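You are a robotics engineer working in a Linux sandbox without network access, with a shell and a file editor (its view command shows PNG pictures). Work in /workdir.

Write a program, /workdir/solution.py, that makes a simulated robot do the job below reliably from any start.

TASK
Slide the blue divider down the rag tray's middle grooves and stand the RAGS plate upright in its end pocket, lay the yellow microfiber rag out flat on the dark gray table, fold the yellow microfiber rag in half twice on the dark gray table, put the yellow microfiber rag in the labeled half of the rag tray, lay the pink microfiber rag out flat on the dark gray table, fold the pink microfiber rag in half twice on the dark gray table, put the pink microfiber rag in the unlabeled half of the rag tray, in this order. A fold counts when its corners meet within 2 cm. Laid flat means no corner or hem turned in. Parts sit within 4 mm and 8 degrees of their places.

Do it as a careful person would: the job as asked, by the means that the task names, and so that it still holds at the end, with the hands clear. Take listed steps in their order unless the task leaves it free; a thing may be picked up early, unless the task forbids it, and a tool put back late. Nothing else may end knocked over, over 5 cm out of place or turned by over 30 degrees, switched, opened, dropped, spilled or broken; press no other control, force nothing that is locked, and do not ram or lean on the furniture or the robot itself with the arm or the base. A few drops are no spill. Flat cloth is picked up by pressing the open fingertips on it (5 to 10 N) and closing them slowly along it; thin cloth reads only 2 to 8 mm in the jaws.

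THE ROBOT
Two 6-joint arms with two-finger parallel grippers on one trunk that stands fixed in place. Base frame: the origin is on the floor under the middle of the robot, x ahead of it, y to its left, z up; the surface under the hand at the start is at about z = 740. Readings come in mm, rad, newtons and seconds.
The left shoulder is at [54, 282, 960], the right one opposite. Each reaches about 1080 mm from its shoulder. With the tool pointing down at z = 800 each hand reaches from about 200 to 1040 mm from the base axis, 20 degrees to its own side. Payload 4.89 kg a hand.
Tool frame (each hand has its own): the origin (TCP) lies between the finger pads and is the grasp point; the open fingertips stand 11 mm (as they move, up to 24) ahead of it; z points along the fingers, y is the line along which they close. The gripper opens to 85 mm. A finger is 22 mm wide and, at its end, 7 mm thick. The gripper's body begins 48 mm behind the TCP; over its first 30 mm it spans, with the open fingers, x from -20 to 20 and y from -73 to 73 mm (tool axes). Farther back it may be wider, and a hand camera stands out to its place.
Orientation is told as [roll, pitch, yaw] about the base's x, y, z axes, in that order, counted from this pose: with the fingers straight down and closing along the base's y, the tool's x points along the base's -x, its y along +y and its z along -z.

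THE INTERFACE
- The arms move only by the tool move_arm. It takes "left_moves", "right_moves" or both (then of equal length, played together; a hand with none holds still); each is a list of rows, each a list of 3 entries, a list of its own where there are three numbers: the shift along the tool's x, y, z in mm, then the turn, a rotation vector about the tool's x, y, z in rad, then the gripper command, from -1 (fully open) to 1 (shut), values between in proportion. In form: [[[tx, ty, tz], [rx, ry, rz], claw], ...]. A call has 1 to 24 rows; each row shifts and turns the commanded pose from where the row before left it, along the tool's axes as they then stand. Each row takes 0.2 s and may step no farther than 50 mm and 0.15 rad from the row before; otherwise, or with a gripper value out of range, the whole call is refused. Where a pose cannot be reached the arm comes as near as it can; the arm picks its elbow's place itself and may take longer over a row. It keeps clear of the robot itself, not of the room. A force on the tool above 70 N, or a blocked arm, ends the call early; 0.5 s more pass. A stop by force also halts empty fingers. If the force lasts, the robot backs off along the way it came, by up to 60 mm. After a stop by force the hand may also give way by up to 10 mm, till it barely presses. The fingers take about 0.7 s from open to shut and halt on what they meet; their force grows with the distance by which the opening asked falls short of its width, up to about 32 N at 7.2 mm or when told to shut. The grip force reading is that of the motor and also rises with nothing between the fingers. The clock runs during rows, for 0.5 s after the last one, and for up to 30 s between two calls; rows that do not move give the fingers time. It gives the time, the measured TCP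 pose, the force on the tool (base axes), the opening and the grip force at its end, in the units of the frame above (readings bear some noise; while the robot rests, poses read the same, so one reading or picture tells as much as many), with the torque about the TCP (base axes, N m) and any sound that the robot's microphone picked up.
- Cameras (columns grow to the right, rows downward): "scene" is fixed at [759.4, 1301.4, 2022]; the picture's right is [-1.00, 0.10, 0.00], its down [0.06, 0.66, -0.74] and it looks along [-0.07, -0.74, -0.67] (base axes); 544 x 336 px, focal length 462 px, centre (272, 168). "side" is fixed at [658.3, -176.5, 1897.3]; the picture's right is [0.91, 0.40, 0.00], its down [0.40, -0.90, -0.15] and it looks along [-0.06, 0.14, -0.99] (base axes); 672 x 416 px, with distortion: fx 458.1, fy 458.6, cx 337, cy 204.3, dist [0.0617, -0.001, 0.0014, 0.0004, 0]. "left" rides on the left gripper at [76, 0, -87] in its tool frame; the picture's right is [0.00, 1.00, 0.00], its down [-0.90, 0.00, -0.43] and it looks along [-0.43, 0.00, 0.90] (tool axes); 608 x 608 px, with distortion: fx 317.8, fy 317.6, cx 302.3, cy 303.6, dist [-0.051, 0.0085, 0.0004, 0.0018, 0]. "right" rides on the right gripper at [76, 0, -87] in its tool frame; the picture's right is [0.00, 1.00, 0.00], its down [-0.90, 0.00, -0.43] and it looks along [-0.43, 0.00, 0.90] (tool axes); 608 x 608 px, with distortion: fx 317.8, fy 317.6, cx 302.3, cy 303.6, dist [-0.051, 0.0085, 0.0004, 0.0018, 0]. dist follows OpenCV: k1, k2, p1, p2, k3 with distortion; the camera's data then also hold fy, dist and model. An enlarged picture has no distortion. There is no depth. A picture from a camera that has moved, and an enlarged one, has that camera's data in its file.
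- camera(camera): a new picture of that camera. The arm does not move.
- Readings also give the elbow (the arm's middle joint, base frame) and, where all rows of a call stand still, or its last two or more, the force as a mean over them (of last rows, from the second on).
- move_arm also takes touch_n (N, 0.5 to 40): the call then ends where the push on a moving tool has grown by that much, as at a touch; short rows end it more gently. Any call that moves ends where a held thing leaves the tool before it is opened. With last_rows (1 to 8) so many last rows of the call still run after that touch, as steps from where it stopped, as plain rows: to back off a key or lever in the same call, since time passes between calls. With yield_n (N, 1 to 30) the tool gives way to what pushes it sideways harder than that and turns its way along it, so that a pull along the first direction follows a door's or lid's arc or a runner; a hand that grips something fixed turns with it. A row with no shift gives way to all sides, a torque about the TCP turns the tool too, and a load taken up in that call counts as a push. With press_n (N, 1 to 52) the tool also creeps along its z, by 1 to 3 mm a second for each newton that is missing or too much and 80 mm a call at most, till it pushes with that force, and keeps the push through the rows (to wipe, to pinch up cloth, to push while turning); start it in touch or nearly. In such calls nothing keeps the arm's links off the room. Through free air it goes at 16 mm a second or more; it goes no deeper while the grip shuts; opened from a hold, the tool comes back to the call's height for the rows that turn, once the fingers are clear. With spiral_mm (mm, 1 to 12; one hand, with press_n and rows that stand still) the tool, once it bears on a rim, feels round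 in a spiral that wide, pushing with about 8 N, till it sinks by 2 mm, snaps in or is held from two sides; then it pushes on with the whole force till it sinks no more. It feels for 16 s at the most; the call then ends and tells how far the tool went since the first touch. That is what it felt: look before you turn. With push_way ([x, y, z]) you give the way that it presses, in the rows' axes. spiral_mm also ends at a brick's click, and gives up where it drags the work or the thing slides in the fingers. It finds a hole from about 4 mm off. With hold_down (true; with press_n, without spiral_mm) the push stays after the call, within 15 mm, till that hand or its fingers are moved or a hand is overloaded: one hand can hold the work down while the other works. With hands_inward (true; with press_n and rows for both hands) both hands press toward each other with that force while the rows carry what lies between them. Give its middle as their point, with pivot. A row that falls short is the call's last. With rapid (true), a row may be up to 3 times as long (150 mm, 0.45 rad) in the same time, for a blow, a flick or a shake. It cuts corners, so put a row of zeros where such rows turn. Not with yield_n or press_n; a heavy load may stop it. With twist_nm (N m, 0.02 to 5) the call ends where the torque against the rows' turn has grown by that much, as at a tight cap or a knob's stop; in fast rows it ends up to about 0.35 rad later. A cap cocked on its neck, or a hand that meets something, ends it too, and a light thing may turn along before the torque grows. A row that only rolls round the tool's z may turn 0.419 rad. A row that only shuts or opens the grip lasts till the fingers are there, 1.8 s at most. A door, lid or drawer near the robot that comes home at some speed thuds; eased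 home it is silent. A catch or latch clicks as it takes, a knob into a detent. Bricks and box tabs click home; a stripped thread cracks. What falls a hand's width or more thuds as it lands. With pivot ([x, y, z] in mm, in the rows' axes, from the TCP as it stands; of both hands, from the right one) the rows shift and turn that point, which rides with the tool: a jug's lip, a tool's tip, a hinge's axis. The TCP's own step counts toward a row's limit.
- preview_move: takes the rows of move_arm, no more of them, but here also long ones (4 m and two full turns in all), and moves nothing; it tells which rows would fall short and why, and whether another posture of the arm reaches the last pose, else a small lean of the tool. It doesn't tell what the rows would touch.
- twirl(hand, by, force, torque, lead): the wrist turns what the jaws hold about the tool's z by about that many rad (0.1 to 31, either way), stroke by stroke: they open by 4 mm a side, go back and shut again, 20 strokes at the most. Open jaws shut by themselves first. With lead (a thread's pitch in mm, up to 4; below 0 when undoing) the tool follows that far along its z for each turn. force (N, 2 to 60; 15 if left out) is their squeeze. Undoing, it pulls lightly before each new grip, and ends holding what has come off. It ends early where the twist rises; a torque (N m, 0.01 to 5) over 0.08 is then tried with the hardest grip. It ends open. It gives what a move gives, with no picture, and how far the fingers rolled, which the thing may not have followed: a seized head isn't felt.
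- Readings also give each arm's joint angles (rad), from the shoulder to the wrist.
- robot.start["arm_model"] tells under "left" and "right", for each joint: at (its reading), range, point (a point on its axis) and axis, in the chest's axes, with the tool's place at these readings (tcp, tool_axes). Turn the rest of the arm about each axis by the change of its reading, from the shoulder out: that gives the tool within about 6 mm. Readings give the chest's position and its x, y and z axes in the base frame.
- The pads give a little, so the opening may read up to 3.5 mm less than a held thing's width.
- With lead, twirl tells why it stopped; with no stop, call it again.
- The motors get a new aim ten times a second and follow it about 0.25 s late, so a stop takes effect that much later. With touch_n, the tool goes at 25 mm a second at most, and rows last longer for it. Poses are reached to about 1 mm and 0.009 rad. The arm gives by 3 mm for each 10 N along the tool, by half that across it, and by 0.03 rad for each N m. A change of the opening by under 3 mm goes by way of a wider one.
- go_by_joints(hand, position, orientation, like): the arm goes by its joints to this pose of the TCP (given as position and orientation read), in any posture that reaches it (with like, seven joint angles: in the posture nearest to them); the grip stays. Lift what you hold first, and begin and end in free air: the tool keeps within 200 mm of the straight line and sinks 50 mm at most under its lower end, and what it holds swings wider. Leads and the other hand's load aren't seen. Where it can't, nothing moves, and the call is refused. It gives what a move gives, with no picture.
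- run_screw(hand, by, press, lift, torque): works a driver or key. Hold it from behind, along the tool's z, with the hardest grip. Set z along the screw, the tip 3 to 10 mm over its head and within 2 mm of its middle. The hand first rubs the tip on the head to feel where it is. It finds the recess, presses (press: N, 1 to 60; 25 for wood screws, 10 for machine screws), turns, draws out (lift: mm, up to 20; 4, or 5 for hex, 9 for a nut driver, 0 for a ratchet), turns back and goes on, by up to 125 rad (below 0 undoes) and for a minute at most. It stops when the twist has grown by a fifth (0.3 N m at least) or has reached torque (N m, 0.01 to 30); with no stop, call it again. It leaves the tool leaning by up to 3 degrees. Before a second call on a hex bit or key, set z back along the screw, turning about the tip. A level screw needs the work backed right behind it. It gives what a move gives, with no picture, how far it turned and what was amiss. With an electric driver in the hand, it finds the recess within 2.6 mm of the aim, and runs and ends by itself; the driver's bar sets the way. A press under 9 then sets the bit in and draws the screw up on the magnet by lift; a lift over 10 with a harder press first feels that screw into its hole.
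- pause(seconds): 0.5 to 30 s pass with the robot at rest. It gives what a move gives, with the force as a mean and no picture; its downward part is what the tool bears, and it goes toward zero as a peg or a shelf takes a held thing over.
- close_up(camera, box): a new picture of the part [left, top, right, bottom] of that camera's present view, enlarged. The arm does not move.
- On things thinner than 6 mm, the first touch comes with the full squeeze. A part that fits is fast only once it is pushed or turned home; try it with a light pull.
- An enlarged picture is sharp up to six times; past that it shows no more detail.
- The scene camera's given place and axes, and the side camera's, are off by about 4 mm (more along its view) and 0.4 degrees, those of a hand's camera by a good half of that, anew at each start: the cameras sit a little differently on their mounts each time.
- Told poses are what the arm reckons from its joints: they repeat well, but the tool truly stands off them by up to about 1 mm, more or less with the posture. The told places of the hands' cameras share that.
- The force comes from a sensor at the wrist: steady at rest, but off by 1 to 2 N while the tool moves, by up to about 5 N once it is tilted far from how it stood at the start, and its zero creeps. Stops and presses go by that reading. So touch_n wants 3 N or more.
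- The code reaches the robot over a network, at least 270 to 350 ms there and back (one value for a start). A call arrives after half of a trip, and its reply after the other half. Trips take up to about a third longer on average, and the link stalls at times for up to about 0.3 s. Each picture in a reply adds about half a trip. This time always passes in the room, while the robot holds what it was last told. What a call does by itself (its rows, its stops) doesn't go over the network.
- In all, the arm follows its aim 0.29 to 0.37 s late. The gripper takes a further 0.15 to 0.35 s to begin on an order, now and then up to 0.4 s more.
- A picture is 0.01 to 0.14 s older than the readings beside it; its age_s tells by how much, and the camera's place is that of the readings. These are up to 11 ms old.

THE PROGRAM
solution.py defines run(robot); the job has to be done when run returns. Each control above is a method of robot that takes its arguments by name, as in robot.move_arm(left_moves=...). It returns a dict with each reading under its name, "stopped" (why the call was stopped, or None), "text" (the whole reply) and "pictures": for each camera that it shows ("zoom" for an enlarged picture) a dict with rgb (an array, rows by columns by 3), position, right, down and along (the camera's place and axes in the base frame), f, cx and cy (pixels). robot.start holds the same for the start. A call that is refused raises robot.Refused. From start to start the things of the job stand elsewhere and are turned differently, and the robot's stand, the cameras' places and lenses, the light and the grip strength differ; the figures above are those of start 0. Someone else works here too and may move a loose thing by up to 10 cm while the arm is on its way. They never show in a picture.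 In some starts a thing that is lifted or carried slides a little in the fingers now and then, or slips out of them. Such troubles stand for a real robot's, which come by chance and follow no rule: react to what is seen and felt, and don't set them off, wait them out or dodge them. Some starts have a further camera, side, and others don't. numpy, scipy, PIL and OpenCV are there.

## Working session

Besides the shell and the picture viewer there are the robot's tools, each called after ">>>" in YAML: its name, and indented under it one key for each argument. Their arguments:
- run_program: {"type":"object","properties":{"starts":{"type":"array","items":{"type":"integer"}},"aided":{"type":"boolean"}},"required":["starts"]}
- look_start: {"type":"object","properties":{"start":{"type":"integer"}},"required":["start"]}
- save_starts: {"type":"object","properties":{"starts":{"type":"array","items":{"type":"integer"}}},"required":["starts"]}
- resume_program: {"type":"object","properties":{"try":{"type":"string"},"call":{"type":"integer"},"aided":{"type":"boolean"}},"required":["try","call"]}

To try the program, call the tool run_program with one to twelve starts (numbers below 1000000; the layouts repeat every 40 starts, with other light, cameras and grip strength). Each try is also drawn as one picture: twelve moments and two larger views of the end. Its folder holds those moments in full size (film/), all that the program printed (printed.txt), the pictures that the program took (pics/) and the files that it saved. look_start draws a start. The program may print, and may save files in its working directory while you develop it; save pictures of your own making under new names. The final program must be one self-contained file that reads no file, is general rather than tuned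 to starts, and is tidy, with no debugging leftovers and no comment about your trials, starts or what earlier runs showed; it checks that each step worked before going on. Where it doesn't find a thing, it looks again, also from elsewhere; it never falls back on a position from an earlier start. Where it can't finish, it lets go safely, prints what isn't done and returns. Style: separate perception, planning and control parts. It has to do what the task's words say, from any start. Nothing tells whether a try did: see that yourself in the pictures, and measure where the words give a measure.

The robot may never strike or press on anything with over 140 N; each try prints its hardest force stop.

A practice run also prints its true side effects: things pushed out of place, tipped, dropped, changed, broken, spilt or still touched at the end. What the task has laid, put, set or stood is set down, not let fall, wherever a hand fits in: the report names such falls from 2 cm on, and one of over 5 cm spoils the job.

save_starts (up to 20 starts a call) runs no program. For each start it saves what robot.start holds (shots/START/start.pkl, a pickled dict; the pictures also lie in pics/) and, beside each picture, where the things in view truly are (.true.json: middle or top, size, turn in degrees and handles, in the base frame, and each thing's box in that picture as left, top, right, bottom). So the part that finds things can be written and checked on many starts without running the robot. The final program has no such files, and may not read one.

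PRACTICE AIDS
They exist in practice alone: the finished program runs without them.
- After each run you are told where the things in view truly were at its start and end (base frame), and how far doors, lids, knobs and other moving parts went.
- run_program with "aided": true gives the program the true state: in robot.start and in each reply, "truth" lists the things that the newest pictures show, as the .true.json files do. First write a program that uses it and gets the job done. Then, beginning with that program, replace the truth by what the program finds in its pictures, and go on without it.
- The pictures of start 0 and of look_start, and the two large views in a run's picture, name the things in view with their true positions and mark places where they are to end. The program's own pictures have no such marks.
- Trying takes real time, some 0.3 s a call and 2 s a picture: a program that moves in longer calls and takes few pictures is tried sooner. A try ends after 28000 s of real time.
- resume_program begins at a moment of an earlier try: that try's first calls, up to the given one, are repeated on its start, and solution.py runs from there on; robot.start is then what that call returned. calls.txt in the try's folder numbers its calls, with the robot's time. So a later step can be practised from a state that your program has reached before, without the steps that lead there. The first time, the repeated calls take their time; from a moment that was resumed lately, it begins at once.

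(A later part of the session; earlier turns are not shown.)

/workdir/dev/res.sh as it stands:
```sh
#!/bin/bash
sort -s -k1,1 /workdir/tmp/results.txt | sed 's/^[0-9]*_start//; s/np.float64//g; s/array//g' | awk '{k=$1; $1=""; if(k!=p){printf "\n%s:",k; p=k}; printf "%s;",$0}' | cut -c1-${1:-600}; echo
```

>>> run_program:
  starts: [160,163,165,166,167,168,170,171,172,173,174,176]
  aided: true

```text
start 160: the program ran to its end; ended at 791 s after 376 calls; force stops 0; side effects: none; picture: runs/044_start160/film.png
truly, at the start (base frame, mm): rag tray middle [617.0, -273.0, 765.0], turned -9.0 degrees; tray divider middle [838.0, 7.0, 775.0], turned -99.0 degrees; label plate middle [794.0, 13.0, 775.0], turned -99.0 degrees; yellow microfiber rag middle [556.0, 321.0, 761.0], its own corners [[596.0, 382.0, 741.0], [510.0, 313.0, 748.0], [464.0, 215.0, 741.0], [642.0, 342.0, 744.0]], 31% lying open; dark gray table top [700.0, -5.0, 740.0], turned -90.0 degrees; labeled half of the rag tray top [602.0, -363.0, 743.0], turned -9.0 degrees; pink microfiber rag middle [807.0, 263.0, 764.0], its own corners [[825.0, 380.0, 741.0], [810.0, 277.0, 741.0], [911.0, 203.0, 761.0], [759.0, 257.0, 741.0]], 27% lying open; unlabeled half of the rag tray top [634.0, -174.0, 743.0], turned -9.0 degrees; divider holder middle [816.0, 10.0, 754.0], turned -99.0 degrees
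truly, at the end (base frame, mm): rag tray middle [617.0, -273.0, 765.0], turned -9.0 degrees; tray divider middle [618.0, -267.0, 773.0], turned -9.0 degrees; label plate middle [586.0, -460.0, 781.0], turned -9.0 degrees; yellow microfiber rag middle [603.0, -358.0, 748.0], its own corners [[526.0, -419.0, 745.0], [524.0, -414.0, 754.0], [523.0, -411.0, 755.0], [526.0, -407.0, 761.0]], 27% lying open; dark gray table top [700.0, -5.0, 740.0], turned -90.0 degrees; labeled half of the rag tray top [602.0, -363.0, 743.0], turned -9.0 degrees; pink microfiber rag middle [630.0, -171.0, 748.0], its own corners [[550.0, -225.0, 750.0], [553.0, -232.0, 746.0], [551.0, -229.0, 747.0], [549.0, -223.0, 748.0]], 26% lying open; unlabeled half of the rag tray top [634.0, -173.0, 743.0], turned -9.0 degrees
The job is done.

start 163: the program ran to its end; ended at 148 s after 91 calls; force stops 0; side effects: none; picture: runs/044_start163/film.png
truly, at the start (base frame, mm): rag tray middle [766.0, -413.0, 765.0], turned 83.0 degrees; tray divider middle [908.0, -7.0, 775.0], turned -86.0 degrees; label plate middle [864.0, -10.0, 775.0], turned -86.0 degrees; yellow microfiber rag middle [617.0, 240.0, 758.0], its own corners [[654.0, 318.0, 741.0], [562.0, 261.0, 741.0], [574.0, 95.0, 741.0], [688.0, 288.0, 741.0]], 31% lying open; dark gray table top [800.0, -55.0, 740.0], turned -90.0 degrees; labeled half of the rag tray top [856.0, -424.0, 743.0], turned 83.0 degrees; pink microfiber rag middle [847.0, 234.0, 764.0], its own corners [[825.0, 339.0, 741.0], [861.0, 236.0, 741.0], [950.0, 196.0, 741.0], [761.0, 220.0, 741.0]], 23% lying open; unlabeled half of the rag tray top [666.0, -400.0, 743.0], turned 83.0 degrees
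truly, at the end (base frame, mm): rag tray middle [766.0, -413.0, 765.0], turned 83.0 degrees; tray divider middle [908.0, -7.0, 775.0], turned -86.0 degrees; label plate middle [864.0, -10.0, 775.0], turned -86.0 degrees; yellow microfiber rag middle [617.0, 240.0, 758.0], its own corners [[654.0, 318.0, 741.0], [562.0, 261.0, 741.0], [574.0, 95.0, 741.0], [688.0, 288.0, 741.0]], 31% lying open; dark gray table top [800.0, -55.0, 740.0], turned -90.0 degrees; labeled half of the rag tray top [856.0, -424.0, 743.0], turned 83.0 degrees; pink microfiber rag middle [847.0, 234.0, 764.0], its own corners [[825.0, 339.0, 741.0], [861.0, 236.0, 741.0], [950.0, 196.0, 741.0], [761.0, 220.0, 741.0]], 23% lying open; unlabeled half of the rag tray top [666.0, -400.0, 743.0], turned 83.0 degrees
Stopped: the divider is not in its holder.
Not done: slide the divider down the tray's grooves; stand the plate in the tray's pocket; put back what was drawn nearer; make room on the table; flatten, fold and stow the yellow rag; flatten, fold and stow the pink rag.

start 165: the program ran to its end; ended at 835 s after 391 calls; force stops 0; side effects: none; picture: runs/044_start165/film.png
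truly, at the start (base frame, mm): rag tray middle [577.0, -434.0, 765.0], turned -10.0 degrees; tray divider middle [821.0, -219.0, 775.0], turned -91.0 degrees; label plate middle [777.0, -218.0, 775.0], turned -91.0 degrees; yellow microfiber rag middle [505.0, 171.0, 756.0], its own corners [[546.0, 241.0, 741.0], [463.0, 176.0, 763.0], [439.0, 50.0, 743.0], [585.0, 208.0, 742.0]], 29% lying open; dark gray table top [700.0, -155.0, 740.0], turned -90.0 degrees; labeled half of the rag tray top [562.0, -524.0, 743.0], turned -10.0 degrees; pink microfiber rag middle [788.0, 116.0, 763.0], its own corners [[846.0, 201.0, 741.0], [790.0, 142.0, 741.0], [868.0, 11.0, 754.0], [722.0, 134.0, 741.0]], 30% lying open; unlabeled half of the rag tray top [594.0, -335.0, 743.0], turned -10.0 degrees; divider holder middle [799.0, -219.0, 754.0], turned -91.0 degrees
truly, at the end (base frame, mm): rag tray middle [578.0, -434.0, 765.0], turned -10.0 degrees; tray divider middle [579.0, -429.0, 773.0], turned -10.0 degrees; label plate middle [546.0, -622.0, 781.0], turned -10.0 degrees; yellow microfiber rag middle [559.0, -521.0, 748.0], its own corners [[480.0, -578.0, 746.0], [482.0, -570.0, 753.0], [479.0, -576.0, 750.0], [478.0, -580.0, 749.0]], 26% lying open; dark gray table top [700.0, -155.0, 740.0], turned -90.0 degrees; labeled half of the rag tray top [562.0, -524.0, 743.0], turned -10.0 degrees; pink microfiber rag middle [592.0, -335.0, 748.0], its own corners [[512.0, -396.0, 747.0], [513.0, -381.0, 751.0], [512.0, -388.0, 750.0], [514.0, -394.0, 751.0]], 27% lying open; unlabeled half of the rag tray top [595.0, -335.0, 743.0], turned -10.0 degrees
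The job is done.

start 166: the program ran to its end; ended at 729 s after 357 calls; force stops 0; side effects: none; picture: runs/044_start166/film.png
truly, at the start (base frame, mm): rag tray middle [792.0, -442.0, 765.0], turned -18.0 degrees; tray divider middle [850.0, -96.0, 775.0], turned -122.0 degrees; label plate middle [813.0, -73.0, 775.0], turned -122.0 degrees; yellow microfiber rag middle [725.0, 274.0, 767.0], its own corners [[769.0, 344.0, 741.0], [685.0, 264.0, 746.0], [668.0, 153.0, 741.0], [768.0, 310.0, 741.0]], 26% lying open; dark gray table top [850.0, -55.0, 740.0], turned -90.0 degrees; labeled half of the rag tray top [764.0, -529.0, 743.0], turned -18.0 degrees; pink microfiber rag middle [923.0, 236.0, 764.0], its own corners [[948.0, 333.0, 741.0], [936.0, 232.0, 741.0], [1002.0, 152.0, 741.0], [837.0, 180.0, 743.0]], 23% lying open; unlabeled half of the rag tray top [822.0, -346.0, 743.0], turned -18.0 degrees; divider holder middle [832.0, -84.0, 754.0], turned -122.0 degrees
truly, at the end (base frame, mm): rag tray middle [792.0, -441.0, 765.0], turned -18.0 degrees; tray divider middle [794.0, -437.0, 773.0], turned 162.0 degrees; label plate middle [734.0, -623.0, 781.0], turned -17.0 degrees; yellow microfiber rag middle [760.0, -525.0, 748.0], its own corners [[675.0, -575.0, 747.0], [676.0, -565.0, 752.0], [673.0, -566.0, 748.0], [673.0, -573.0, 748.0]], 27% lying open; dark gray table top [850.0, -55.0, 740.0], turned -90.0 degrees; labeled half of the rag tray top [764.0, -529.0, 743.0], turned -18.0 degrees; pink microfiber rag middle [822.0, -346.0, 749.0], its own corners [[737.0, -395.0, 745.0], [732.0, -381.0, 750.0], [732.0, -386.0, 746.0], [737.0, -390.0, 746.0]], 26% lying open; unlabeled half of the rag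 tray top [822.0, -346.0, 743.0], turned -18.0 degrees
The job is done.

start 167: the program ran to its end; ended at 673 s after 329 calls; force stops 0; side effects: none; picture: runs/044_start167/film.png
truly, at the start (base frame, mm): rag tray middle [670.0, -326.0, 765.0], turned -56.0 degrees; tray divider middle [763.0, -8.0, 775.0], turned -95.0 degrees; label plate middle [720.0, -4.0, 775.0], turned -95.0 degrees; yellow microfiber rag middle [534.0, 355.0, 759.0], its own corners [[542.0, 440.0, 741.0], [491.0, 356.0, 741.0], [503.0, 211.0, 741.0], [614.0, 416.0, 743.0]], 32% lying open; dark gray table top [650.0, 45.0, 740.0], turned -90.0 degrees; labeled half of the rag tray top [594.0, -377.0, 743.0], turned -56.0 degrees; pink microfiber rag middle [739.0, 392.0, 760.0], its own corners [[748.0, 521.0, 741.0], [730.0, 417.0, 741.0], [839.0, 326.0, 767.0], [669.0, 376.0, 741.0]], 28% lying open; unlabeled half of the rag tray top [753.0, -270.0, 743.0], turned -56.0 degrees; divider holder middle [741.0, -6.0, 754.0], turned -95.0 degrees
truly, at the end (base frame, mm): rag tray middle [670.0, -326.0, 765.0], turned -56.0 degrees; tray divider middle [673.0, -323.0, 773.0], turned -56.0 degrees; label plate middle [511.0, -432.0, 781.0], turned -57.0 degrees; yellow microfiber rag middle [588.0, -378.0, 748.0], its own corners [[499.0, -366.0, 764.0], [505.0, -361.0, 745.0], [492.0, -364.0, 762.0], [499.0, -359.0, 766.0]], 26% lying open; dark gray table top [650.0, 45.0, 740.0], turned -90.0 degrees; labeled half of the rag tray top [594.0, -377.0, 743.0], turned -56.0 degrees; pink microfiber rag middle [749.0, -272.0, 748.0], its own corners [[654.0, -261.0, 749.0], [653.0, -253.0, 745.0], [653.0, -252.0, 747.0], [653.0, -261.0, 747.0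]], 27% lying open; unlabeled half of the rag tray top [753.0, -270.0, 743.0], turned -56.0 degrees
The job is done.

start 168: the program ran to its end; ended at 724 s after 331 calls; force stops 0; side effects: none; picture: runs/044_start168/film.png
truly, at the start (base frame, mm): rag tray middle [769.0, -401.0, 765.0], turned -98.0 degrees; tray divider middle [829.0, -33.0, 775.0], turned -110.0 degrees; label plate middle [787.0, -18.0, 775.0], turned -110.0 degrees; yellow microfiber rag middle [686.0, 245.0, 761.0], its own corners [[711.0, 330.0, 741.0], [652.0, 240.0, 747.0], [613.0, 119.0, 741.0], [762.0, 282.0, 742.0]], 30% lying open; dark gray table top [800.0, -55.0, 740.0], turned -90.0 degrees; labeled half of the rag tray top [679.0, -389.0, 743.0], turned -98.0 degrees; pink microfiber rag middle [926.0, 251.0, 761.0], its own corners [[928.0, 360.0, 741.0], [925.0, 275.0, 741.0], [1038.0, 178.0, 741.0], [832.0, 189.0, 743.0]], 28% lying open; unlabeled half of the rag tray top [869.0, -415.0, 743.0], turned -98.0 degrees; divider holder middle [808.0, -25.0, 754.0], turned -110.0 degrees
truly, at the end (base frame, mm): rag tray middle [770.0, -401.0, 765.0], turned -98.0 degrees; tray divider middle [774.0, -401.0, 773.0], turned -98.0 degrees; label plate middle [581.0, -375.0, 781.0], turned 82.0 degrees; yellow microfiber rag middle [678.0, -390.0, 747.0], its own corners [[607.0, -453.0, 750.0], [602.0, -454.0, 745.0], [600.0, -456.0, 747.0], [605.0, -454.0, 749.0]], 27% lying open; dark gray table top [800.0, -55.0, 740.0], turned -90.0 degrees; labeled half of the rag tray top [679.0, -389.0, 743.0], turned -98.0 degrees; pink microfiber rag middle [865.0, -421.0, 748.0], its own corners [[782.0, -475.0, 745.0], [792.0, -471.0,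 750.0], [785.0, -476.0, 748.0], [783.0, -477.0, 746.0]], 27% lying open; unlabeled half of the rag tray top [869.0, -415.0, 743.0], turned -98.0 degrees
The job is done.

start 170: the program ran to its end; ended at 757 s after 376 calls; force stops 0; side effects: none; picture: runs/044_start170/film.png
truly, at the start (base frame, mm): rag tray middle [723.0, -376.0, 765.0], turned 5.0 degrees; tray divider middle [957.0, -251.0, 775.0], turned -114.0 degrees; label plate middle [917.0, -233.0, 775.0], turned -114.0 degrees; yellow microfiber rag middle [704.0, 215.0, 760.0], its own corners [[717.0, 301.0, 741.0], [674.0, 205.0, 741.0], [678.0, 98.0, 754.0], [763.0, 289.0, 741.0]], 29% lying open; dark gray table top [850.0, -105.0, 740.0], turned -90.0 degrees; labeled half of the rag tray top [731.0, -467.0, 743.0], turned 5.0 degrees; pink microfiber rag middle [927.0, 273.0, 761.0], its own corners [[877.0, 375.0, 741.0], [915.0, 268.0, 741.0], [1039.0, 235.0, 741.0], [862.0, 240.0, 741.0]], 25% lying open; unlabeled half of the rag tray top [714.0, -276.0, 743.0], turned 5.0 degrees; divider holder middle [937.0, -242.0, 754.0], turned -114.0 degrees
truly, at the end (base frame, mm): rag tray middle [750.0, -420.0, 765.0], turned 4.0 degrees; tray divider middle [749.0, -415.0, 773.0], turned -176.0 degrees; label plate middle [765.0, -612.0, 781.0], turned 4.0 degrees; yellow microfiber rag middle [760.0, -509.0, 748.0], its own corners [[687.0, -444.0, 746.0], [688.0, -450.0, 750.0], [684.0, -449.0, 748.0], [686.0, -444.0, 748.0]], 27% lying open; dark gray table top [850.0, -105.0, 740.0], turned -90.0 degrees; labeled half of the rag tray top [758.0, -511.0, 743.0], turned 4.0 degrees; pink microfiber rag middle [739.0, -322.0, 748.0], its own corners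 [[668.0, -253.0, 745.0], [675.0, -253.0, 750.0], [669.0, -255.0, 748.0], [669.0, -257.0, 747.0]], 27% lying open; unlabeled half of the rag tray top [743.0, -319.0, 743.0], turned 4.0 degrees
The job is done.

start 171: the program ran to its end; ended at 796 s after 367 calls; force stops 0; side effects: none; picture: runs/044_start171/film.png
truly, at the start (base frame, mm): rag tray middle [617.0, -420.0, 765.0], turned 71.0 degrees; tray divider middle [739.0, -38.0, 775.0], turned -89.0 degrees; label plate middle [695.0, -38.0, 775.0], turned -89.0 degrees; yellow microfiber rag middle [460.0, 293.0, 761.0], its own corners [[497.0, 359.0, 741.0], [416.0, 307.0, 741.0], [405.0, 154.0, 741.0], [534.0, 340.0, 741.0]], 29% lying open; dark gray table top [650.0, -55.0, 740.0], turned -90.0 degrees; labeled half of the rag tray top [703.0, -449.0, 743.0], turned 71.0 degrees; pink microfiber rag middle [716.0, 227.0, 764.0], its own corners [[681.0, 354.0, 741.0], [710.0, 241.0, 741.0], [831.0, 200.0, 741.0], [670.0, 201.0, 741.0]], 24% lying open; unlabeled half of the rag tray top [522.0, -387.0, 743.0], turned 71.0 degrees; divider holder middle [717.0, -38.0, 754.0], turned -89.0 degrees
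truly, at the end (base frame, mm): rag tray middle [617.0, -420.0, 765.0], turned 71.0 degrees; tray divider middle [612.0, -419.0, 773.0], turned -109.0 degrees; label plate middle [798.0, -482.0, 781.0], turned 71.0 degrees; yellow microfiber rag middle [699.0, -449.0, 747.0], its own corners [[614.0, -491.0, 751.0], [613.0, -494.0, 746.0], [611.0, -496.0, 748.0], [612.0, -493.0, 749.0]], 26% lying open; dark gray table top [650.0, -55.0, 740.0], turned -90.0 degrees; labeled half of the rag tray top [703.0, -449.0, 743.0], turned 71.0 degrees; pink microfiber rag middle [520.0, -390.0, 747.0], its own corners [[433.0, -433.0, 746.0], [432.0, -434.0, 748.0], [433.0, -429.0, 754.0], [436.0, -433.0, 745.0]], 26% lying open; unlabeled half of the rag tray top [522.0, -387.0, 743.0], turned 71.0 degrees
The job is done.

start 172: the program ran to its end; ended at 803 s after 386 calls; force stops 0; side effects: none; picture: runs/044_start172/film.png
truly, at the start (base frame, mm): rag tray middle [688.0, -290.0, 765.0], turned -54.0 degrees; tray divider middle [855.0, 38.0, 775.0], turned -82.0 degrees; label plate middle [811.0, 32.0, 775.0], turned -82.0 degrees; yellow microfiber rag middle [515.0, 381.0, 762.0], its own corners [[512.0, 457.0, 741.0], [490.0, 357.0, 755.0], [522.0, 236.0, 741.0], [558.0, 439.0, 743.0]], 28% lying open; dark gray table top [700.0, 45.0, 740.0], turned -90.0 degrees; labeled half of the rag tray top [614.0, -344.0, 743.0], turned -54.0 degrees; pink microfiber rag middle [710.0, 380.0, 760.0], its own corners [[725.0, 474.0, 741.0], [704.0, 380.0, 741.0], [792.0, 286.0, 765.0], [623.0, 348.0, 742.0]], 25% lying open; unlabeled half of the rag tray top [769.0, -231.0, 743.0], turned -54.0 degrees; divider holder middle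 [833.0, 35.0, 754.0], turned -82.0 degrees
truly, at the end (base frame, mm): rag tray middle [688.0, -290.0, 765.0], turned -54.0 degrees; tray divider middle [693.0, -288.0, 773.0], turned -54.0 degrees; label plate middle [533.0, -402.0, 781.0], turned -54.0 degrees; yellow microfiber rag middle [611.0, -344.0, 748.0], its own corners [[514.0, -325.0, 751.0], [514.0, -324.0, 749.0], [512.0, -326.0, 745.0], [522.0, -324.0, 757.0]], 27% lying open; dark gray table top [700.0, 45.0, 740.0], turned -90.0 degrees; labeled half of the rag tray top [614.0, -344.0, 743.0], turned -54.0 degrees; pink microfiber rag middle [765.0, -229.0, 748.0], its own corners [[673.0, -218.0, 754.0], [668.0, -217.0, 750.0], [667.0, -217.0, 752.0], [673.0, -217.0, 752.0]], 27% lying open; unlabeled half of the rag tray top [769.0, -231.0, 743.0], turned -54.0 degrees
The job is done.

start 173: the program ran to its end; ended at 800 s after 373 calls; force stops 0; side effects: none; picture: runs/044_start173/film.png
truly, at the start (base frame, mm): rag tray middle [753.0, -483.0, 765.0], turned 58.0 degrees; tray divider middle [886.0, -134.0, 775.0], turned -76.0 degrees; label plate middle [843.0, -144.0, 775.0], turned -76.0 degrees; yellow microfiber rag middle [641.0, 159.0, 760.0], its own corners [[607.0, 255.0, 741.0], [592.0, 148.0, 741.0], [693.0, 23.0, 741.0], [661.0, 239.0, 741.0]], 30% lying open; dark gray table top [800.0, -105.0, 740.0], turned -90.0 degrees; labeled half of the rag tray top [830.0, -532.0, 743.0], turned 58.0 degrees; pink microfiber rag middle [868.0, 230.0, 762.0], its own corners [[833.0, 349.0, 741.0], [866.0, 232.0, 741.0], [987.0, 190.0, 744.0], [795.0, 171.0, 742.0]], 26% lying open; unlabeled half of the rag tray top [668.0, -430.0, 743.0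], turned 58.0 degrees; divider holder middle [865.0, -139.0, 754.0], turned -76.0 degrees
truly, at the end (base frame, mm): rag tray middle [753.0, -483.0, 765.0], turned 58.0 degrees; tray divider middle [750.0, -481.0, 773.0], turned -122.0 degrees; label plate middle [916.0, -584.0, 781.0], turned 58.0 degrees; yellow microfiber rag middle [824.0, -530.0, 748.0], its own corners [[731.0, -551.0, 746.0], [730.0, -551.0, 748.0], [729.0, -552.0, 750.0], [733.0, -551.0, 752.0]], 27% lying open; dark gray table top [800.0, -105.0, 740.0], turned -90.0 degrees; labeled half of the rag tray top [831.0, -532.0, 743.0], turned 58.0 degrees; pink microfiber rag middle [665.0, -428.0, 748.0], its own corners [[570.0, -455.0, 745.0], [573.0, -444.0, 750.0], [570.0, -451.0, 748.0], [569.0, -454.0, 747.0]], 26% lying open; unlabeled half of the rag tray top [668.0, -430.0, 743.0], turned 58.0 degrees
The job is done.

start 174: the program ran to its end; ended at 195 s after 110 calls; force stops 0; side effects: none; picture: runs/044_start174/film.png
truly, at the start (base frame, mm): rag tray middle [717.0, -494.0, 765.0], turned -33.0 degrees; tray divider middle [776.0, -115.0, 775.0], turned -54.0 degrees; label plate middle [740.0, -141.0, 775.0], turned -54.0 degrees; yellow microfiber rag middle [507.0, 207.0, 759.0], its own corners [[536.0, 289.0, 741.0], [469.0, 206.0, 743.0], [441.0, 75.0, 741.0], [581.0, 249.0, 741.0]], 30% lying open; dark gray table top [700.0, -105.0, 740.0], turned -90.0 degrees; labeled half of the rag tray top [667.0, -570.0, 743.0], turned -33.0 degrees; pink microfiber rag middle [716.0, 258.0, 762.0], its own corners [[711.0, 367.0, 741.0], [707.0, 264.0, 741.0], [817.0, 214.0, 741.0], [653.0, 222.0, 741.0]], 24% lying open; unlabeled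 half of the rag tray top [772.0, -410.0, 743.0], turned -33.0 degrees; divider holder middle [758.0, -128.0, 754.0], turned -54.0 degrees
truly, at the end (base frame, mm): rag tray middle [718.0, -494.0, 765.0], turned -33.0 degrees; tray divider middle [721.0, -491.0, 773.0], turned -33.0 degrees; label plate middle [695.0, -587.0, 746.0], turned 57.0 degrees; yellow microfiber rag middle [507.0, 207.0, 759.0], its own corners [[536.0, 289.0, 741.0], [469.0, 206.0, 743.0], [441.0, 75.0, 741.0], [581.0, 249.0, 741.0]], 30% lying open; dark gray table top [700.0, -105.0, 740.0], turned -90.0 degrees; labeled half of the rag tray top [667.0, -571.0, 743.0], turned -33.0 degrees; pink microfiber rag middle [716.0, 258.0, 762.0], its own corners [[711.0, 367.0, 741.0], [707.0, 264.0, 741.0], [817.0, 214.0, 741.0], [653.0, 222.0, 741.0]], 24% lying open; unlabeled half of the rag tray top [773.0, -410.0, 743.0], turned -33.0 degrees
Stopped: the plate is not in its holder.
Not done: stand the plate in the tray's pocket; put back what was drawn nearer; make room on the table; flatten, fold and stow the yellow rag; flatten, fold and stow the pink rag.

start 176: the program ran to its end; ended at 396 s after 197 calls; force stops 0; side effects: none; picture: runs/044_start176/film.png
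truly, at the start (base frame, mm): rag tray middle [664.0, -302.0, 765.0], turned 10.0 degrees; tray divider middle [913.0, -197.0, 775.0], turned -99.0 degrees; label plate middle [869.0, -189.0, 775.0], turned -99.0 degrees; yellow microfiber rag middle [602.0, 165.0, 760.0], its own corners [[614.0, 254.0, 741.0], [561.0, 177.0, 741.0], [573.0, 13.0, 742.0], [664.0, 228.0, 741.0]], 30% lying open; dark gray table top [750.0, -105.0, 740.0], turned -90.0 degrees; labeled half of the rag tray top [680.0, -392.0, 743.0], turned 10.0 degrees; pink microfiber rag middle [823.0, 213.0, 763.0], its own corners [[862.0, 302.0, 741.0], [836.0, 224.0, 741.0], [915.0, 134.0, 741.0], [760.0, 213.0, 741.0]], 23% lying open; unlabeled half of the rag tray top [646.0, -203.0, 743.0], turned 10.0 degrees
truly, at the end (base frame, mm): rag tray middle [664.0, -301.0, 765.0], turned 10.0 degrees; tray divider middle [662.0, -296.0, 773.0], turned -170.0 degrees; label plate middle [698.0, -491.0, 781.0], turned 10.0 degrees; yellow microfiber rag middle [677.0, -391.0, 748.0], its own corners [[599.0, -330.0, 747.0], [598.0, -343.0, 750.0], [596.0, -338.0, 748.0], [599.0, -331.0, 748.0]], 27% lying open; dark gray table top [750.0, -105.0, 740.0], turned -90.0 degrees; labeled half of the rag tray top [680.0, -391.0, 743.0], turned 10.0 degrees; pink microfiber rag middle [942.0, 216.0, 755.0], its own corners [[985.0, 325.0, 741.0], [967.0, 215.0, 741.0], [1037.0, 150.0, 741.0], [865.0, 195.0, 741.0]], 28% lying open; unlabeled half of the rag tray top [646.0, -203.0, 743.0], turned 10.0 degrees
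Stopped: no clear way for the arms.
Not done: flatten, fold and stow the pink rag.
```

```bash
cd /workdir; bash dev/res.sh 1100 | sed 's/free [^;]*;//g'
```

```text
160: divider (0, 0) short -0.6; divider seen (([ 0.1, -0.4]), (0.0)); plate (0, 0) short 7.1; plate seen (([-0. , -0.4]), (-0.1)); Y flat [ 4 21 16 1] 307;  F1 [[-6,6,3],[5,-1,6]]; rise -0.0 -0.4;  F2 [[-4,5,7],[-5,7,8],[-5,11,15]] xy12/19 right; TRAY xy12/20 84 [-6. 1.]; P flat [ 1 1 2 31] 589;  F1 [[-5,8,1],[-1,2,2]]; rise 0.4 -1.0;  F2 [[-2,3,1],[-8,7,2],[-9,5,3]] xy10/10 right; TRAY xy9/10 84 [-6. -1.]; end 790.6;
163: RETRY install the divider is not in its holder; RETRY install the divider is not in its holder; RETRY install the divider is not in its holder; RETRY install the divider is not in its holder; RETRY install the divider is not in its holder; RETRY install the divider is not in its holder; TROUBLE the divider is not in its holder; end 148.1;
165: divider (0, 0) short 1.0; divider seen (([-0.5, 0.1]), (-0.0)); plate (0, 0) short 3.8; plate seen (([-0.5, 0.8]), (0.0)); Y flat [1 3 1 9] 335;  F1 [[2,6,2],[5,-2,4]]; rise 7.0 5.2;  F2 [[0,-1,2],[-2,4,3],[0,9,7]] xy10/11 right; TRAY xy10/11 80 [-5. -2.]; P flat [ 1 1 1 12] 625;  F1 [[-1,10,1],[-7,4,9]]; rise 2.1 6.1;  F2 [[10,7,4],[4,5,4],[2,0,4]] xy12/12 left; TRAY xy15/15 78 [-2. -1.]; end 834.6;
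166: divider (0, 0) short 6.7; divider seen (([-0.8, -0.6]), (-0.0)); plate (0, 0) short 4.5; plate seen (([0.1, 0.5]), (0.5)); Y flat [3 1 1 3] 252;  F1 [[-1,8,3],[1,-4,2]]; rise 3.5 0.0;  F2 [[-4,8,1],[-1,2,1],[-5,9,4]] xy10/11 right; TRAY xy10/11 82 [-4. -4.]; P flat [1 1 1 1] 525;  F1 [[-4,10,2],[-2,-4,9]]; rise 0.4 11.0;  F2 [[1,6,2],[3,-1,2],[6,8,4]] xy10/10 left; TRAY xy14/15 82 [-2. 3.]; end 729.1;
167: divider (0, 0) short 0.9; divider seen (([ 0.7, -0.5]), (-0.1)); plate (0, 0) short 3.4; plate seen (([0.6, 0.5]), (-0.2)); Y flat [ 1 17 14 1] 240;  F1 [[10,-5,1],[4,-11,20]]; rise 0.6 28.6;  F2 [[-7,-4,3],[-7,-9,5],[-2,-1,5]] xy11/12 left; TRAY xy13/21 82 [ 5. -0.]; P flat [1 1 1 1] 503;  F1 [[0,6,2],[0,1,2]]; rise 3.0 -0.6;  F2 [[1,-2,1],[4,-6,3],[4,-7,5]] xy8/9 right; TRAY xy9/9 79 [1. 2.]; end 672.5;
168: divider (0, 0) short 0.5; divider seen (([ 0.4, -0. ]), (-0.1)); plate (0, 0) short 14.2; RETRY install the plate catches on an edge; plate (0, 0) short 3.7; plate seen (([0.3, 0.2]), (0.1)); Y flat [1 1 1 1] 257;  F1 [[1,1,2],[3,-7,2]]; rise 0.7 1.9;  F2 [[-3,3,2],[-1,-1,4],[-2,-3,5]] xy6/6 left; TRAY xy7/8 82 [ 0. -0.]; P flat [1 1 1 1] 544;  F1 [[5,6,2],[-5,-14,3]]; rise 1.4 1.9;  F2 [[-1,-1,1],[-1,-2,3],[2,-9,5]] xy9/10 left; TRAY xy10/11 85 [-0. 6.]; end 724.2;
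170: divider (0, 0) short 0.8; divider seen (([-0.9, 0.7]), (0.2)); plate (0, 0) short 4.4; plate seen (([-0.4, 0.5]), (0.1)); Y flat [1 1 1 2] 308;  F1 [[3,2,2],[1,-4,2]]; rise 2.9 -1.0;  F2 [[1,1,2],[5,0,4],[4,2,5]] xy5/6 right; TRAY xy6/7 82 [1. 5.]; P flat [1 1 5 1] 573;  F1 [[-2,3,2],[-1,2,2]]; rise -0.2 0.1;  F2 [[2,-4,2],[2,-2,3],[4,-1,5]] xy4/6 left; TRAY xy7/8 84 [ 3. -1.]; end 757.0;
171: divider (0, 0) short 1.6; divider seen (([0.4, 0.7]), (-0.1)); plate (0, 0) short 3.4; plate seen (([0.5, 1.6]), (0.1)); Y flat [2 1 1 1] 224;  F1 [[2,1,2],[4,-2,2]]; rise 0.5 1.0;  F2 [[0,3,2],[1,4,4],[1,4,5]] xy4/6 left; TRAY xy5/6 78 [-1. 2.]; P flat [ 1 19 1 1] 585;  F1 [[3,3,4],[4,0,2]]; rise 2.6 3.0;  F2 [[2,2,1],[-3,5,2],[0,4,7]] xy5/8 left; TRAY xy5/10 77 [-0. 0.]; end 795.4;
172: divider (0, 0) short 0.4; divider seen (([-0.8, -0.3]), (-0.0)); plate (0, 0) short 3.5; plate seen (([0.4, 0.7]), (0.0)); Y flat [15 1 5 2] 302;  F1 [[1,13,7],[-1,-7,17]]; rise 4.8 18.5;  F2 [[2,0,4],[0,2,5],[5,-1,11]] xy5/12 left; TRAY xy10/15 80 [3. 2.]; P flat [1 1 1 1] 600;  F1 [[25,23,1],[1,1,1]]; rise 7.6 1.4;  F2 [[-3,-4,2],[-1,-3,4],[-1,-3,5]] xy5/5 right; TRAY xy6/6 82 [-2. -2.]; end 802.7;
173: divider (0, 0) short 0.2; divider seen (([-0.1, 0.7]), (-0.1)); RETRY install the plate has slipped out of the fingers; plate (0, 0) short 4.4; plate seen (([-0.8, 1.2]), (-0.2)); Y flat [ 1 12 1 1] 295;  F1 [[2,0,2],[-1,0,1]]; rise 1.5 2.8;  F2 [[2,-1,2],[-1,0,3],[0,-1,5]] xy3/5 left; TRAY xy4/6 78 [-3. 1.]; P flat [1 1 1 1] 590;  F1 [[-1,6,2],[-1,1,2]]; rise -1.4 0.1;  F2 [[4,0,2],[3,1,3],[7,2,5]] xy7/8 left; TRAY xy11/12 81 [-2. 1.]; end 800.2;
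174: divider (0, 0) short 0.7; divider seen (([-0.8, -0.3]), (-0.3)); plate (0, 0) short 12.2; RETRY install the plate catches on an edge; RETRY install the plate has fallen over; RETRY install the plate is not in its holder; RETRY install the plate is not in its holder; RETRY install the plate is not in its holder; RETRY install the plate is not in its holder; TROUBLE the plate is not in its holder; end 195.0;
176: divider (0, 0) short 1.2; divider seen (([ 0.8, -0.1]), (0.1)); plate (0, 0) short 3.7; plate seen (([1.2, 0.6]), (-0.1)); Y flat [1 1 1 5] 204;  F1 [[2,-1,2],[-1,-6,2]]; rise 5.9 1.8;  F2 [[2,0,1],[7,-5,2],[10,-5,3]] xy11/11 right; TRAY xy13/13 78 [ 0. -0.]; RETRY go_on no clear way for the arms; RETRY go_on no clear way for the arms; RETRY go_on no clear way for the arms; RETRY go_on no clear way for the arms; TROUBLE no clear way for the arms; end 395.5;
```

```bash
cd /workdir; grep -v "^\[" runs/044_start163/log.txt | cut -c1-160 | head -24; echo; grep -n -A22 "see_plate" runs/044_start174/log.txt | cut -c1-230 | head -34; echo; tail -8 runs/044_start176/log.txt | cut -c1-220; echo; grep -n -i "nearer\|^holder\|^tray\|search\|standing" runs/044_start170/log.txt | cut -c1-160
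```

```text
search [384.  196.   48.5] [ 759.6 -415.1] 0.84
fix [ 0.2 -0.6  3.9] [ 0.3 -1.   1.6]
pocket [0.01, 0.68]
edge 498.6 {'left': np.float64(501.3), 'right': np.float64(500.8)} 560
search [210.  75.  28.] [ 935.8 -439.1] 0.42
TOP 163 01_holder
holder [ 920.8 -430.1] 83.5 0.43 -4.0 -23.5
nearer None None
TOP 163 02_see_divider
standing None
TOP 163 03_holder
holder [ 920.8 -433.1] 83.5 0.42 -4.5 -22.0
nearer None None
TOP 163 04_see_divider
standing None
TOP 163 05_holder
holder [ 920.8 -430.1] 83.5 0.43 -3.5 -22.0
nearer None None
TOP 163 06_see_divider
standing None
TOP 163 07_holder
holder [ 920.8 -433.1] 83.5 0.42 -3.5 -22.0
RETRY install the divider is not in its holder
nearer None None

39:TOP 174 06_see_plate
40-standing (array([ 741.1, -140.7]), np.float64(125.03), array([ 0.6, -2.1]))
41-[68.5 #37] grasp:1439 n=3 r [741, -141, 841] F[-0.1, -0.8, 0.2] w25.6
42-[69.9 #38] grasp:1440 n=2 r [741, -141, 805] F[0.4, -0.8, 0.4] w25.6
43-[72.3 #39] grasp:1441 n=3 r [741, -140, 805] F[-0.6, -0.4, 0.0] w4.4
44-TOP 174 07_gripped
45-offset -0.18
46-[74.9 #41] grasp:1448 n=6 r [741, -140, 885] F[-0.1, -0.2, -0.6] w4.4
47-[78.8 #42] look_from:1240 n=14 l [480, 430, 1000] F[0.0, 0.0, 0.1] w85.2 r [626, -639, 885] F[0.5, 0.1, 0.1] w4.4
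48-TOP 174 08_hover
49-tray (array([0.1, 0.1]), np.float64(0.04))
50-[80.6 #44] lower:1461 n=1 r [614, -654, 864] F[-0.1, 0.0, 0.3] w4.4
51-[86.4 #45] lower:1462 n=24 touch_n r [614, -654, 823] F[0.2, -0.5, 1.1] w4.4 stopped in row 24 (right hand): the force on the tool changed by as much as was asked; the commanded pose now lies on the row's line, as far along as 
52-  ended [   2.   -1. -122.] 0 [-0.6  2.8] [0.08, 0.03, -0.01]
53-TOP 174 09_stuck
54-[88.6 #47] install:1531 n=4 r [614, -654, 885] F[-0.6, -0.6, -0.8] w4.4
55-RETRY install the plate catches on an edge
56-[91.2 #48] look_from:1240 n=8 l [480, 430, 999] F[-0.4, -0.1, 0.1] w85.2 r [784, -532, 1030] F[-0.7, -0.9, -0.1] w4.4
57-[96.9 #50] stand_in_tray:1481 n=14 l [480, 430, 1001] F[-0.6, -0.6, -0.1] w85.2 r [669, -570, 885] F[0.2, 0.0, -0.1] w4.4
58-[98.1 #51] lower:1461 n=1 r [669, -570, 842] F[-0.7, -0.4, -0.1] w4.4
59-[102.4 #52] lower:1462 n=24 touch_n r [669, -570, 815] F[-0.4, -0.7, 1.1] w4.4 stopped in row 18 (right hand): the force on the tool changed by as much as was asked; the commanded pose now lies on the row's line, as far along a
60-  ended [  -1.   -5. -122.] -6 [-0. -0.] [0.06, -0.02, 0.0]
61-[104.6 #53] let_go:1471 n=2 r [669, -570, 815] F[-0.1, -0.7, 0.2] w24.0
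--
64:TOP 174 10_see_plate
65-standing (array([ 674.6, -562.2]), np.float64(-124.97), array([6.2, 7.6]))
66-[110.5 #57] grasp:1439 n=3 r [675, -562, 838] F[-0.7, -0.2, 0.1] w25.6
67-[111.9 #58] grasp:1440 n=2 r [674, -562, 802] F[-0.1, -1.1, 0.2] w25.6
68-[114.0 #59] grasp:1441 n=3 r [674, -562, 802] F[0.0, -0.3, 0.2] w0.0
69-[116.0 #60] let_go:1471 n=2 r [674, -562, 802] F[0.2, -0.1, 0.3] w24.0
70-[117.4 #61] let_go:1472 n=2 r [674, -562, 852] F[-0.3, -0.4, -0.7] w24.0
71-RETRY install the plate has fallen over
72-nearer None None
73-[120.1 #62] look_from:1240 n=8 l [480, 430, 1000] F[-0.4, 0.0, 0.3] w85.2 r [783, -199, 916] F[-0.1, -0.1, -0.2] w85.2

RETRY go_on no clear way for the arms
[391.4 #194] view:1562 n=3 l [900, 230, 1041] F[-0.2, -0.8, -0.6] w84.5 r [480, -430, 1001] F[0.2, 0.3, 0.2] w85.3
TOP 176 33_layflat_P 0.28 794 [[985,325,741],[967,215,741],[1037,150,741],[865,195,741]] sides [176, 111, 95, 177] max 182
flat? [115.9  81.7 242.2 228.4] [12.3  2.3  0.3 23.1] 0.28 0.49
draw 1.82 263 [198.2 -33.6] 64 64 -1.4 False False 0
RETRY go_on no clear way for the arms
TROUBLE no clear way for the arms
[395.5 #197] <lambda>:1913 n=8 l [481, 430, 998] F[0.3, -0.1, 0.1] w84.5 r [480, -430, 999] F[0.6, -0.2, 0.6] w85.3

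2:search [384.  196.   48.5] [ 722.2 -371.6] 0.83
12:search [210.  75.  28.] [ 919.8 -236.6] 0.77
15:holder [ 934.8 -239.6] 65.5 0.53 81.5 -38.0
16:nearer None [-19.6  -3.8]
19:holder [ 934.8 -239.6] 65.5 0.52 78.0 -38.0
28:holder [ 922.8 -242.6] 67.1 0.56 74.5 -36.5
29:nearer None None
32:standing (array([ 941. , -251.7]), np.float64(66.19), array([-2.1, -0.5]))
41:tray (array([0.2, 0. ]), np.float64(0.03))
50:nearer None None
53:standing (array([ 901.3, -234.4]), np.float64(65.96), array([-1.2, -0.3]))
62:tray (array([ 0.6, -0.4]), np.float64(-0.12))
```

```bash
cd /workdir; for s in 160 167 171 172 173 165; do echo == $s; grep -E "^TOP.*(layflat|fold_)|^flat\?|brush:.*n=1|^clamps" runs/044_start$s/log.txt | grep -B3 -A1 -E "^clamps" | grep -E "layflat|flat\?" | cut -c1-130 | sed 's/sides.*//' | tail -20; done 2>&1 | head -90
```

```text
== 160
flat? [158.9 276.7 218.2 238.3] [42.5 29.3  8.3  6.2] 0.489 0.96
TOP 160 17_layflat_Y 0.72 773 [[434,-28,746],[694,107,744],[531,349,746],[428,264,743]] 
flat? [312.9 292.5 156.7 285.7] [23.6  6.6  5.6  2. ] 0.693 1.0
TOP 160 18_layflat_Y 0.73 760 [[672,-35,760],[505,34,741],[536,297,748],[644,244,745]] 
flat? [241.8 293.5 191.1 289.1] [18.5  0.5  0.2  1.9] 0.726 0.67
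TOP 160 19_layflat_Y 0.99 761 [[424,-41,744],[711,-40,761],[727,238,756],[443,249,741]] 
flat? [291.9 294.3 290.1 290.1] [0.2 6.6 0.9 3.1] 0.981 1.0
flat? [288.6 295.5 288.6 295.5] [ 41.4 150.5   9.9  33. ] 0.622 0.73
TOP 160 37_layflat_P 0.64 772 [[726,221,741],[613,119,741],[425,-8,741],[473,241,744]] 
flat? [128.9 289.3 338.4 295.4] [ 3.4 39.1 34.1 41.9] 0.633 0.73
TOP 160 38_layflat_P 0.98 768 [[428,269,741],[443,-20,741],[738,-8,741],[698,254,768]] 
TOP 160 39_layflat_P 0.99 771 [[457,298,741],[475,8,741],[770,24,742],[736,299,771]] 
flat? [288.9 294.  292.2 287.3] [3.2 4.2 2.1 0.9] 0.979 1.0
== 167
flat? [309.2 164.3 251.6 265.9] [14.5  8.3  2.6 42.7] 0.628 0.87
TOP 167 16_layflat_Y 0.65 788 [[664,-15,747],[542,114,741],[398,156,742],[398,-139,742]] 
flat? [318.2 198.8 177.5 309.1] [29.6  6.2  1.1 19.1] 0.639 0.92
TOP 167 17_layflat_Y 1.0 761 [[376,-134,741],[402,151,761],[676,151,754],[674,-141,741]] 
TOP 167 18_layflat_Y 1.0 757 [[376,-134,741],[395,158,757],[676,151,754],[674,-141,741]] 
flat? [294.2 289.4 293.5 294.4] [2.6 3.  1.  4.1] 0.993 1.0
flat? [254.7  98.8 247.8 331.7] [27.9 43.4  1.8 24. ] 0.475 0.7
TOP 167 36_layflat_P 0.49 787 [[610,30,741],[543,37,741],[388,-137,748],[384,157,742]] 
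flat? [269.  102.8 248.8 332.3] [23.3 51.6  6.  23.8] 0.488 0.66
TOP 167 37_layflat_P 0.99 747 [[380,147,741],[392,-142,741],[685,-138,741],[675,152,741]] 
flat? [296.5 296.5 294.4 291.1] [4.7 5.2 2.7 2.3] 1.005 1.0
== 171
flat? [239.3 155.4 114.6 185.2] [15.3 34.4  3.3 34.2] 0.287 0.63
TOP 171 14_layflat_Y 0.7 784 [[601,319,741],[669,441,748],[403,480,741],[412,182,741]] 
flat? [253.9 164.4 294.7 320. ] [21.8  8.8 13.7 10. ] 0.705 0.8
TOP 171 15_layflat_Y 1.0 745 [[379,186,742],[391,481,741],[686,473,741],[676,181,741]] 
flat? [292.5 291.2 292.6 291.9] [1.1 1.6 2.  4.6] 0.987 1.0
flat? [120.1 291.3 265.3 282.4] [27.3 38.9 20.8 23.6] 0.541 0.54
TOP 171 35_layflat_P 0.59 771 [[586,395,760],[572,337,741],[397,183,741],[393,468,741]] 
flat? [169.6 258.  259.2 304.4] [22.8 65.1 16.6 23.2] 0.59 0.54
TOP 171 36_layflat_P 0.84 758 [[474,537,741],[403,255,741],[676,173,752],[610,453,742]] 
flat? [284.6 301.3 214.  285.2] [3.  2.3 2.2 3.5] 0.832 0.72
TOP 171 37_layflat_P 0.98 759 [[683,477,741],[676,190,759],[385,186,741],[389,478,741]] 
flat? [293.2 293.5 289.4 291.2] [4.1 2.1 4.6 4.7] 0.986 0.99
== 172
flat? [159.3 270.9 119.6 256. ] [30.1 35.4 29.6  9.8] 0.372 0.54
TOP 172 18_layflat_Y 0.59 781 [[615,65,741],[522,232,772],[455,197,745],[453,-97,743]] 
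flat? [242.3 175.7 214.3 389.2] [31.9 19.4 28.1 54.3] 0.6 0.69
TOP 172 19_layflat_Y 0.93 769 [[445,-44,741],[529,237,741],[780,181,756],[734,-105,741]] 
flat? [298.  279.2 270.  296.4] [8.5 5.7 1.  4.5] 0.946 0.93
TOP 172 20_layflat_Y 1.0 755 [[722,-94,755],[723,198,741],[427,193,745],[439,-102,742]] 
flat? [296.3 293.9 294.2 298. ] [3.4 5.4 3.7 0.5] 1.007 1.0
flat? [355.   17.4 222.2 322.6] [37.   0.3  5.1  6.9] 0.453 0.69
TOP 172 40_layflat_P 0.48 787 [[677,70,758],[568,84,741],[434,-96,741],[435,197,743]] 
flat? [340.3  19.6 254.8 344.6] [38.8  0.5  3.5 17.1] 0.471 0.67
TOP 172 41_layflat_P 0.99 746 [[427,197,741],[430,-94,741],[724,-99,741],[723,192,741]] 
flat? [297.  295.2 294.8 290.3] [3.6 3.3 0.2 4.6] 1.003 1.0
== 173
flat? [261.  176.1  91.7 271.6] [27.4  2.5  3.7 26.9] 0.407 0.73
TOP 173 20_layflat_Y 0.73 779 [[831,238,743],[540,282,741],[539,-12,741],[765,150,741]] 
flat? [266.2 179.6 309.8 344. ] [39.8 10.5 16.5 13.3] 0.723 0.77
TOP 173 21_layflat_Y 1.0 752 [[531,283,741],[825,272,752],[825,-15,741],[530,-12,741]] 
flat? [296.8 295.7 294.2 291.5] [1.2 4.3 0.9 2. ] 1.004 1.0
flat? [299.6  90.3 212.3 155.9] [ 0.2 34.7  1.2 27. ] 0.333 0.62
TOP 173 40_layflat_P 0.48 777 [[786,210,741],[719,170,741],[569,-14,741],[557,277,744]] 
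flat? [361.8   2.8 259.3 344. ] [41.1  2.7  4.2 16.7] 0.482 0.66
TOP 173 41_layflat_P 1.0 747 [[541,287,741],[538,-6,741],[831,-16,741],[836,274,741]] 
flat? [297.4 293.3 295.1 293.5] [4.1 2.  1.7 2. ] 1.006 0.99
== 165
flat? [232.1 275.6 232.1 275.6] [109.1  15.1   9.3  22.1] 0.514 0.92
TOP 165 16_layflat_Y 0.54 770 [[696,88,749],[494,196,741],[529,131,741],[482,-112,743]] 
flat? [303.8 232.6 237.1 156.1] [22.3 10.6 15.8 14.5] 0.544 0.95
TOP 165 17_layflat_Y 0.47 779 [[568,123,741],[762,217,774],[514,89,741],[731,-101,746]] 
flat? [238.1 289.9 238.1 289.9] [ 14.4 157.9  15.9   4.7] 0.44 0.54
TOP 165 19_layflat_Y 0.58 771 [[516,178,741],[719,160,741],[427,201,741],[426,-90,747]] 
flat? [197.6 289.1 307.5 299.8] [  7.8 125.2  12.3   7.2] 0.58 0.63
TOP 165 20_layflat_Y 0.99 749 [[409,-84,741],[414,210,743],[709,206,741],[703,-88,749]] 
flat? [294.7 293.3 299.3 292. ] [3.  3.4 0.7 5. ] 1.01 1.0
flat? [305.6 183.7 156.3 183.5] [19.3 37.4 54.5 19. ] 0.376 0.58
TOP 165 39_layflat_P 0.74 767 [[742,175,741],[669,48,741],[450,-85,741],[463,195,741]] 
flat? [293.5 159.4 302.4 316.1] [17.   7.1  1.3 18.7] 0.755 0.76
TOP 165 40_layflat_P 1.0 752 [[428,208,741],[435,-86,741],[729,-83,741],[715,202,752]] 
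flat? [297.1 296.8 298.3 294.1] [4.  2.3 4.1 3.7] 1.017 1.0
```

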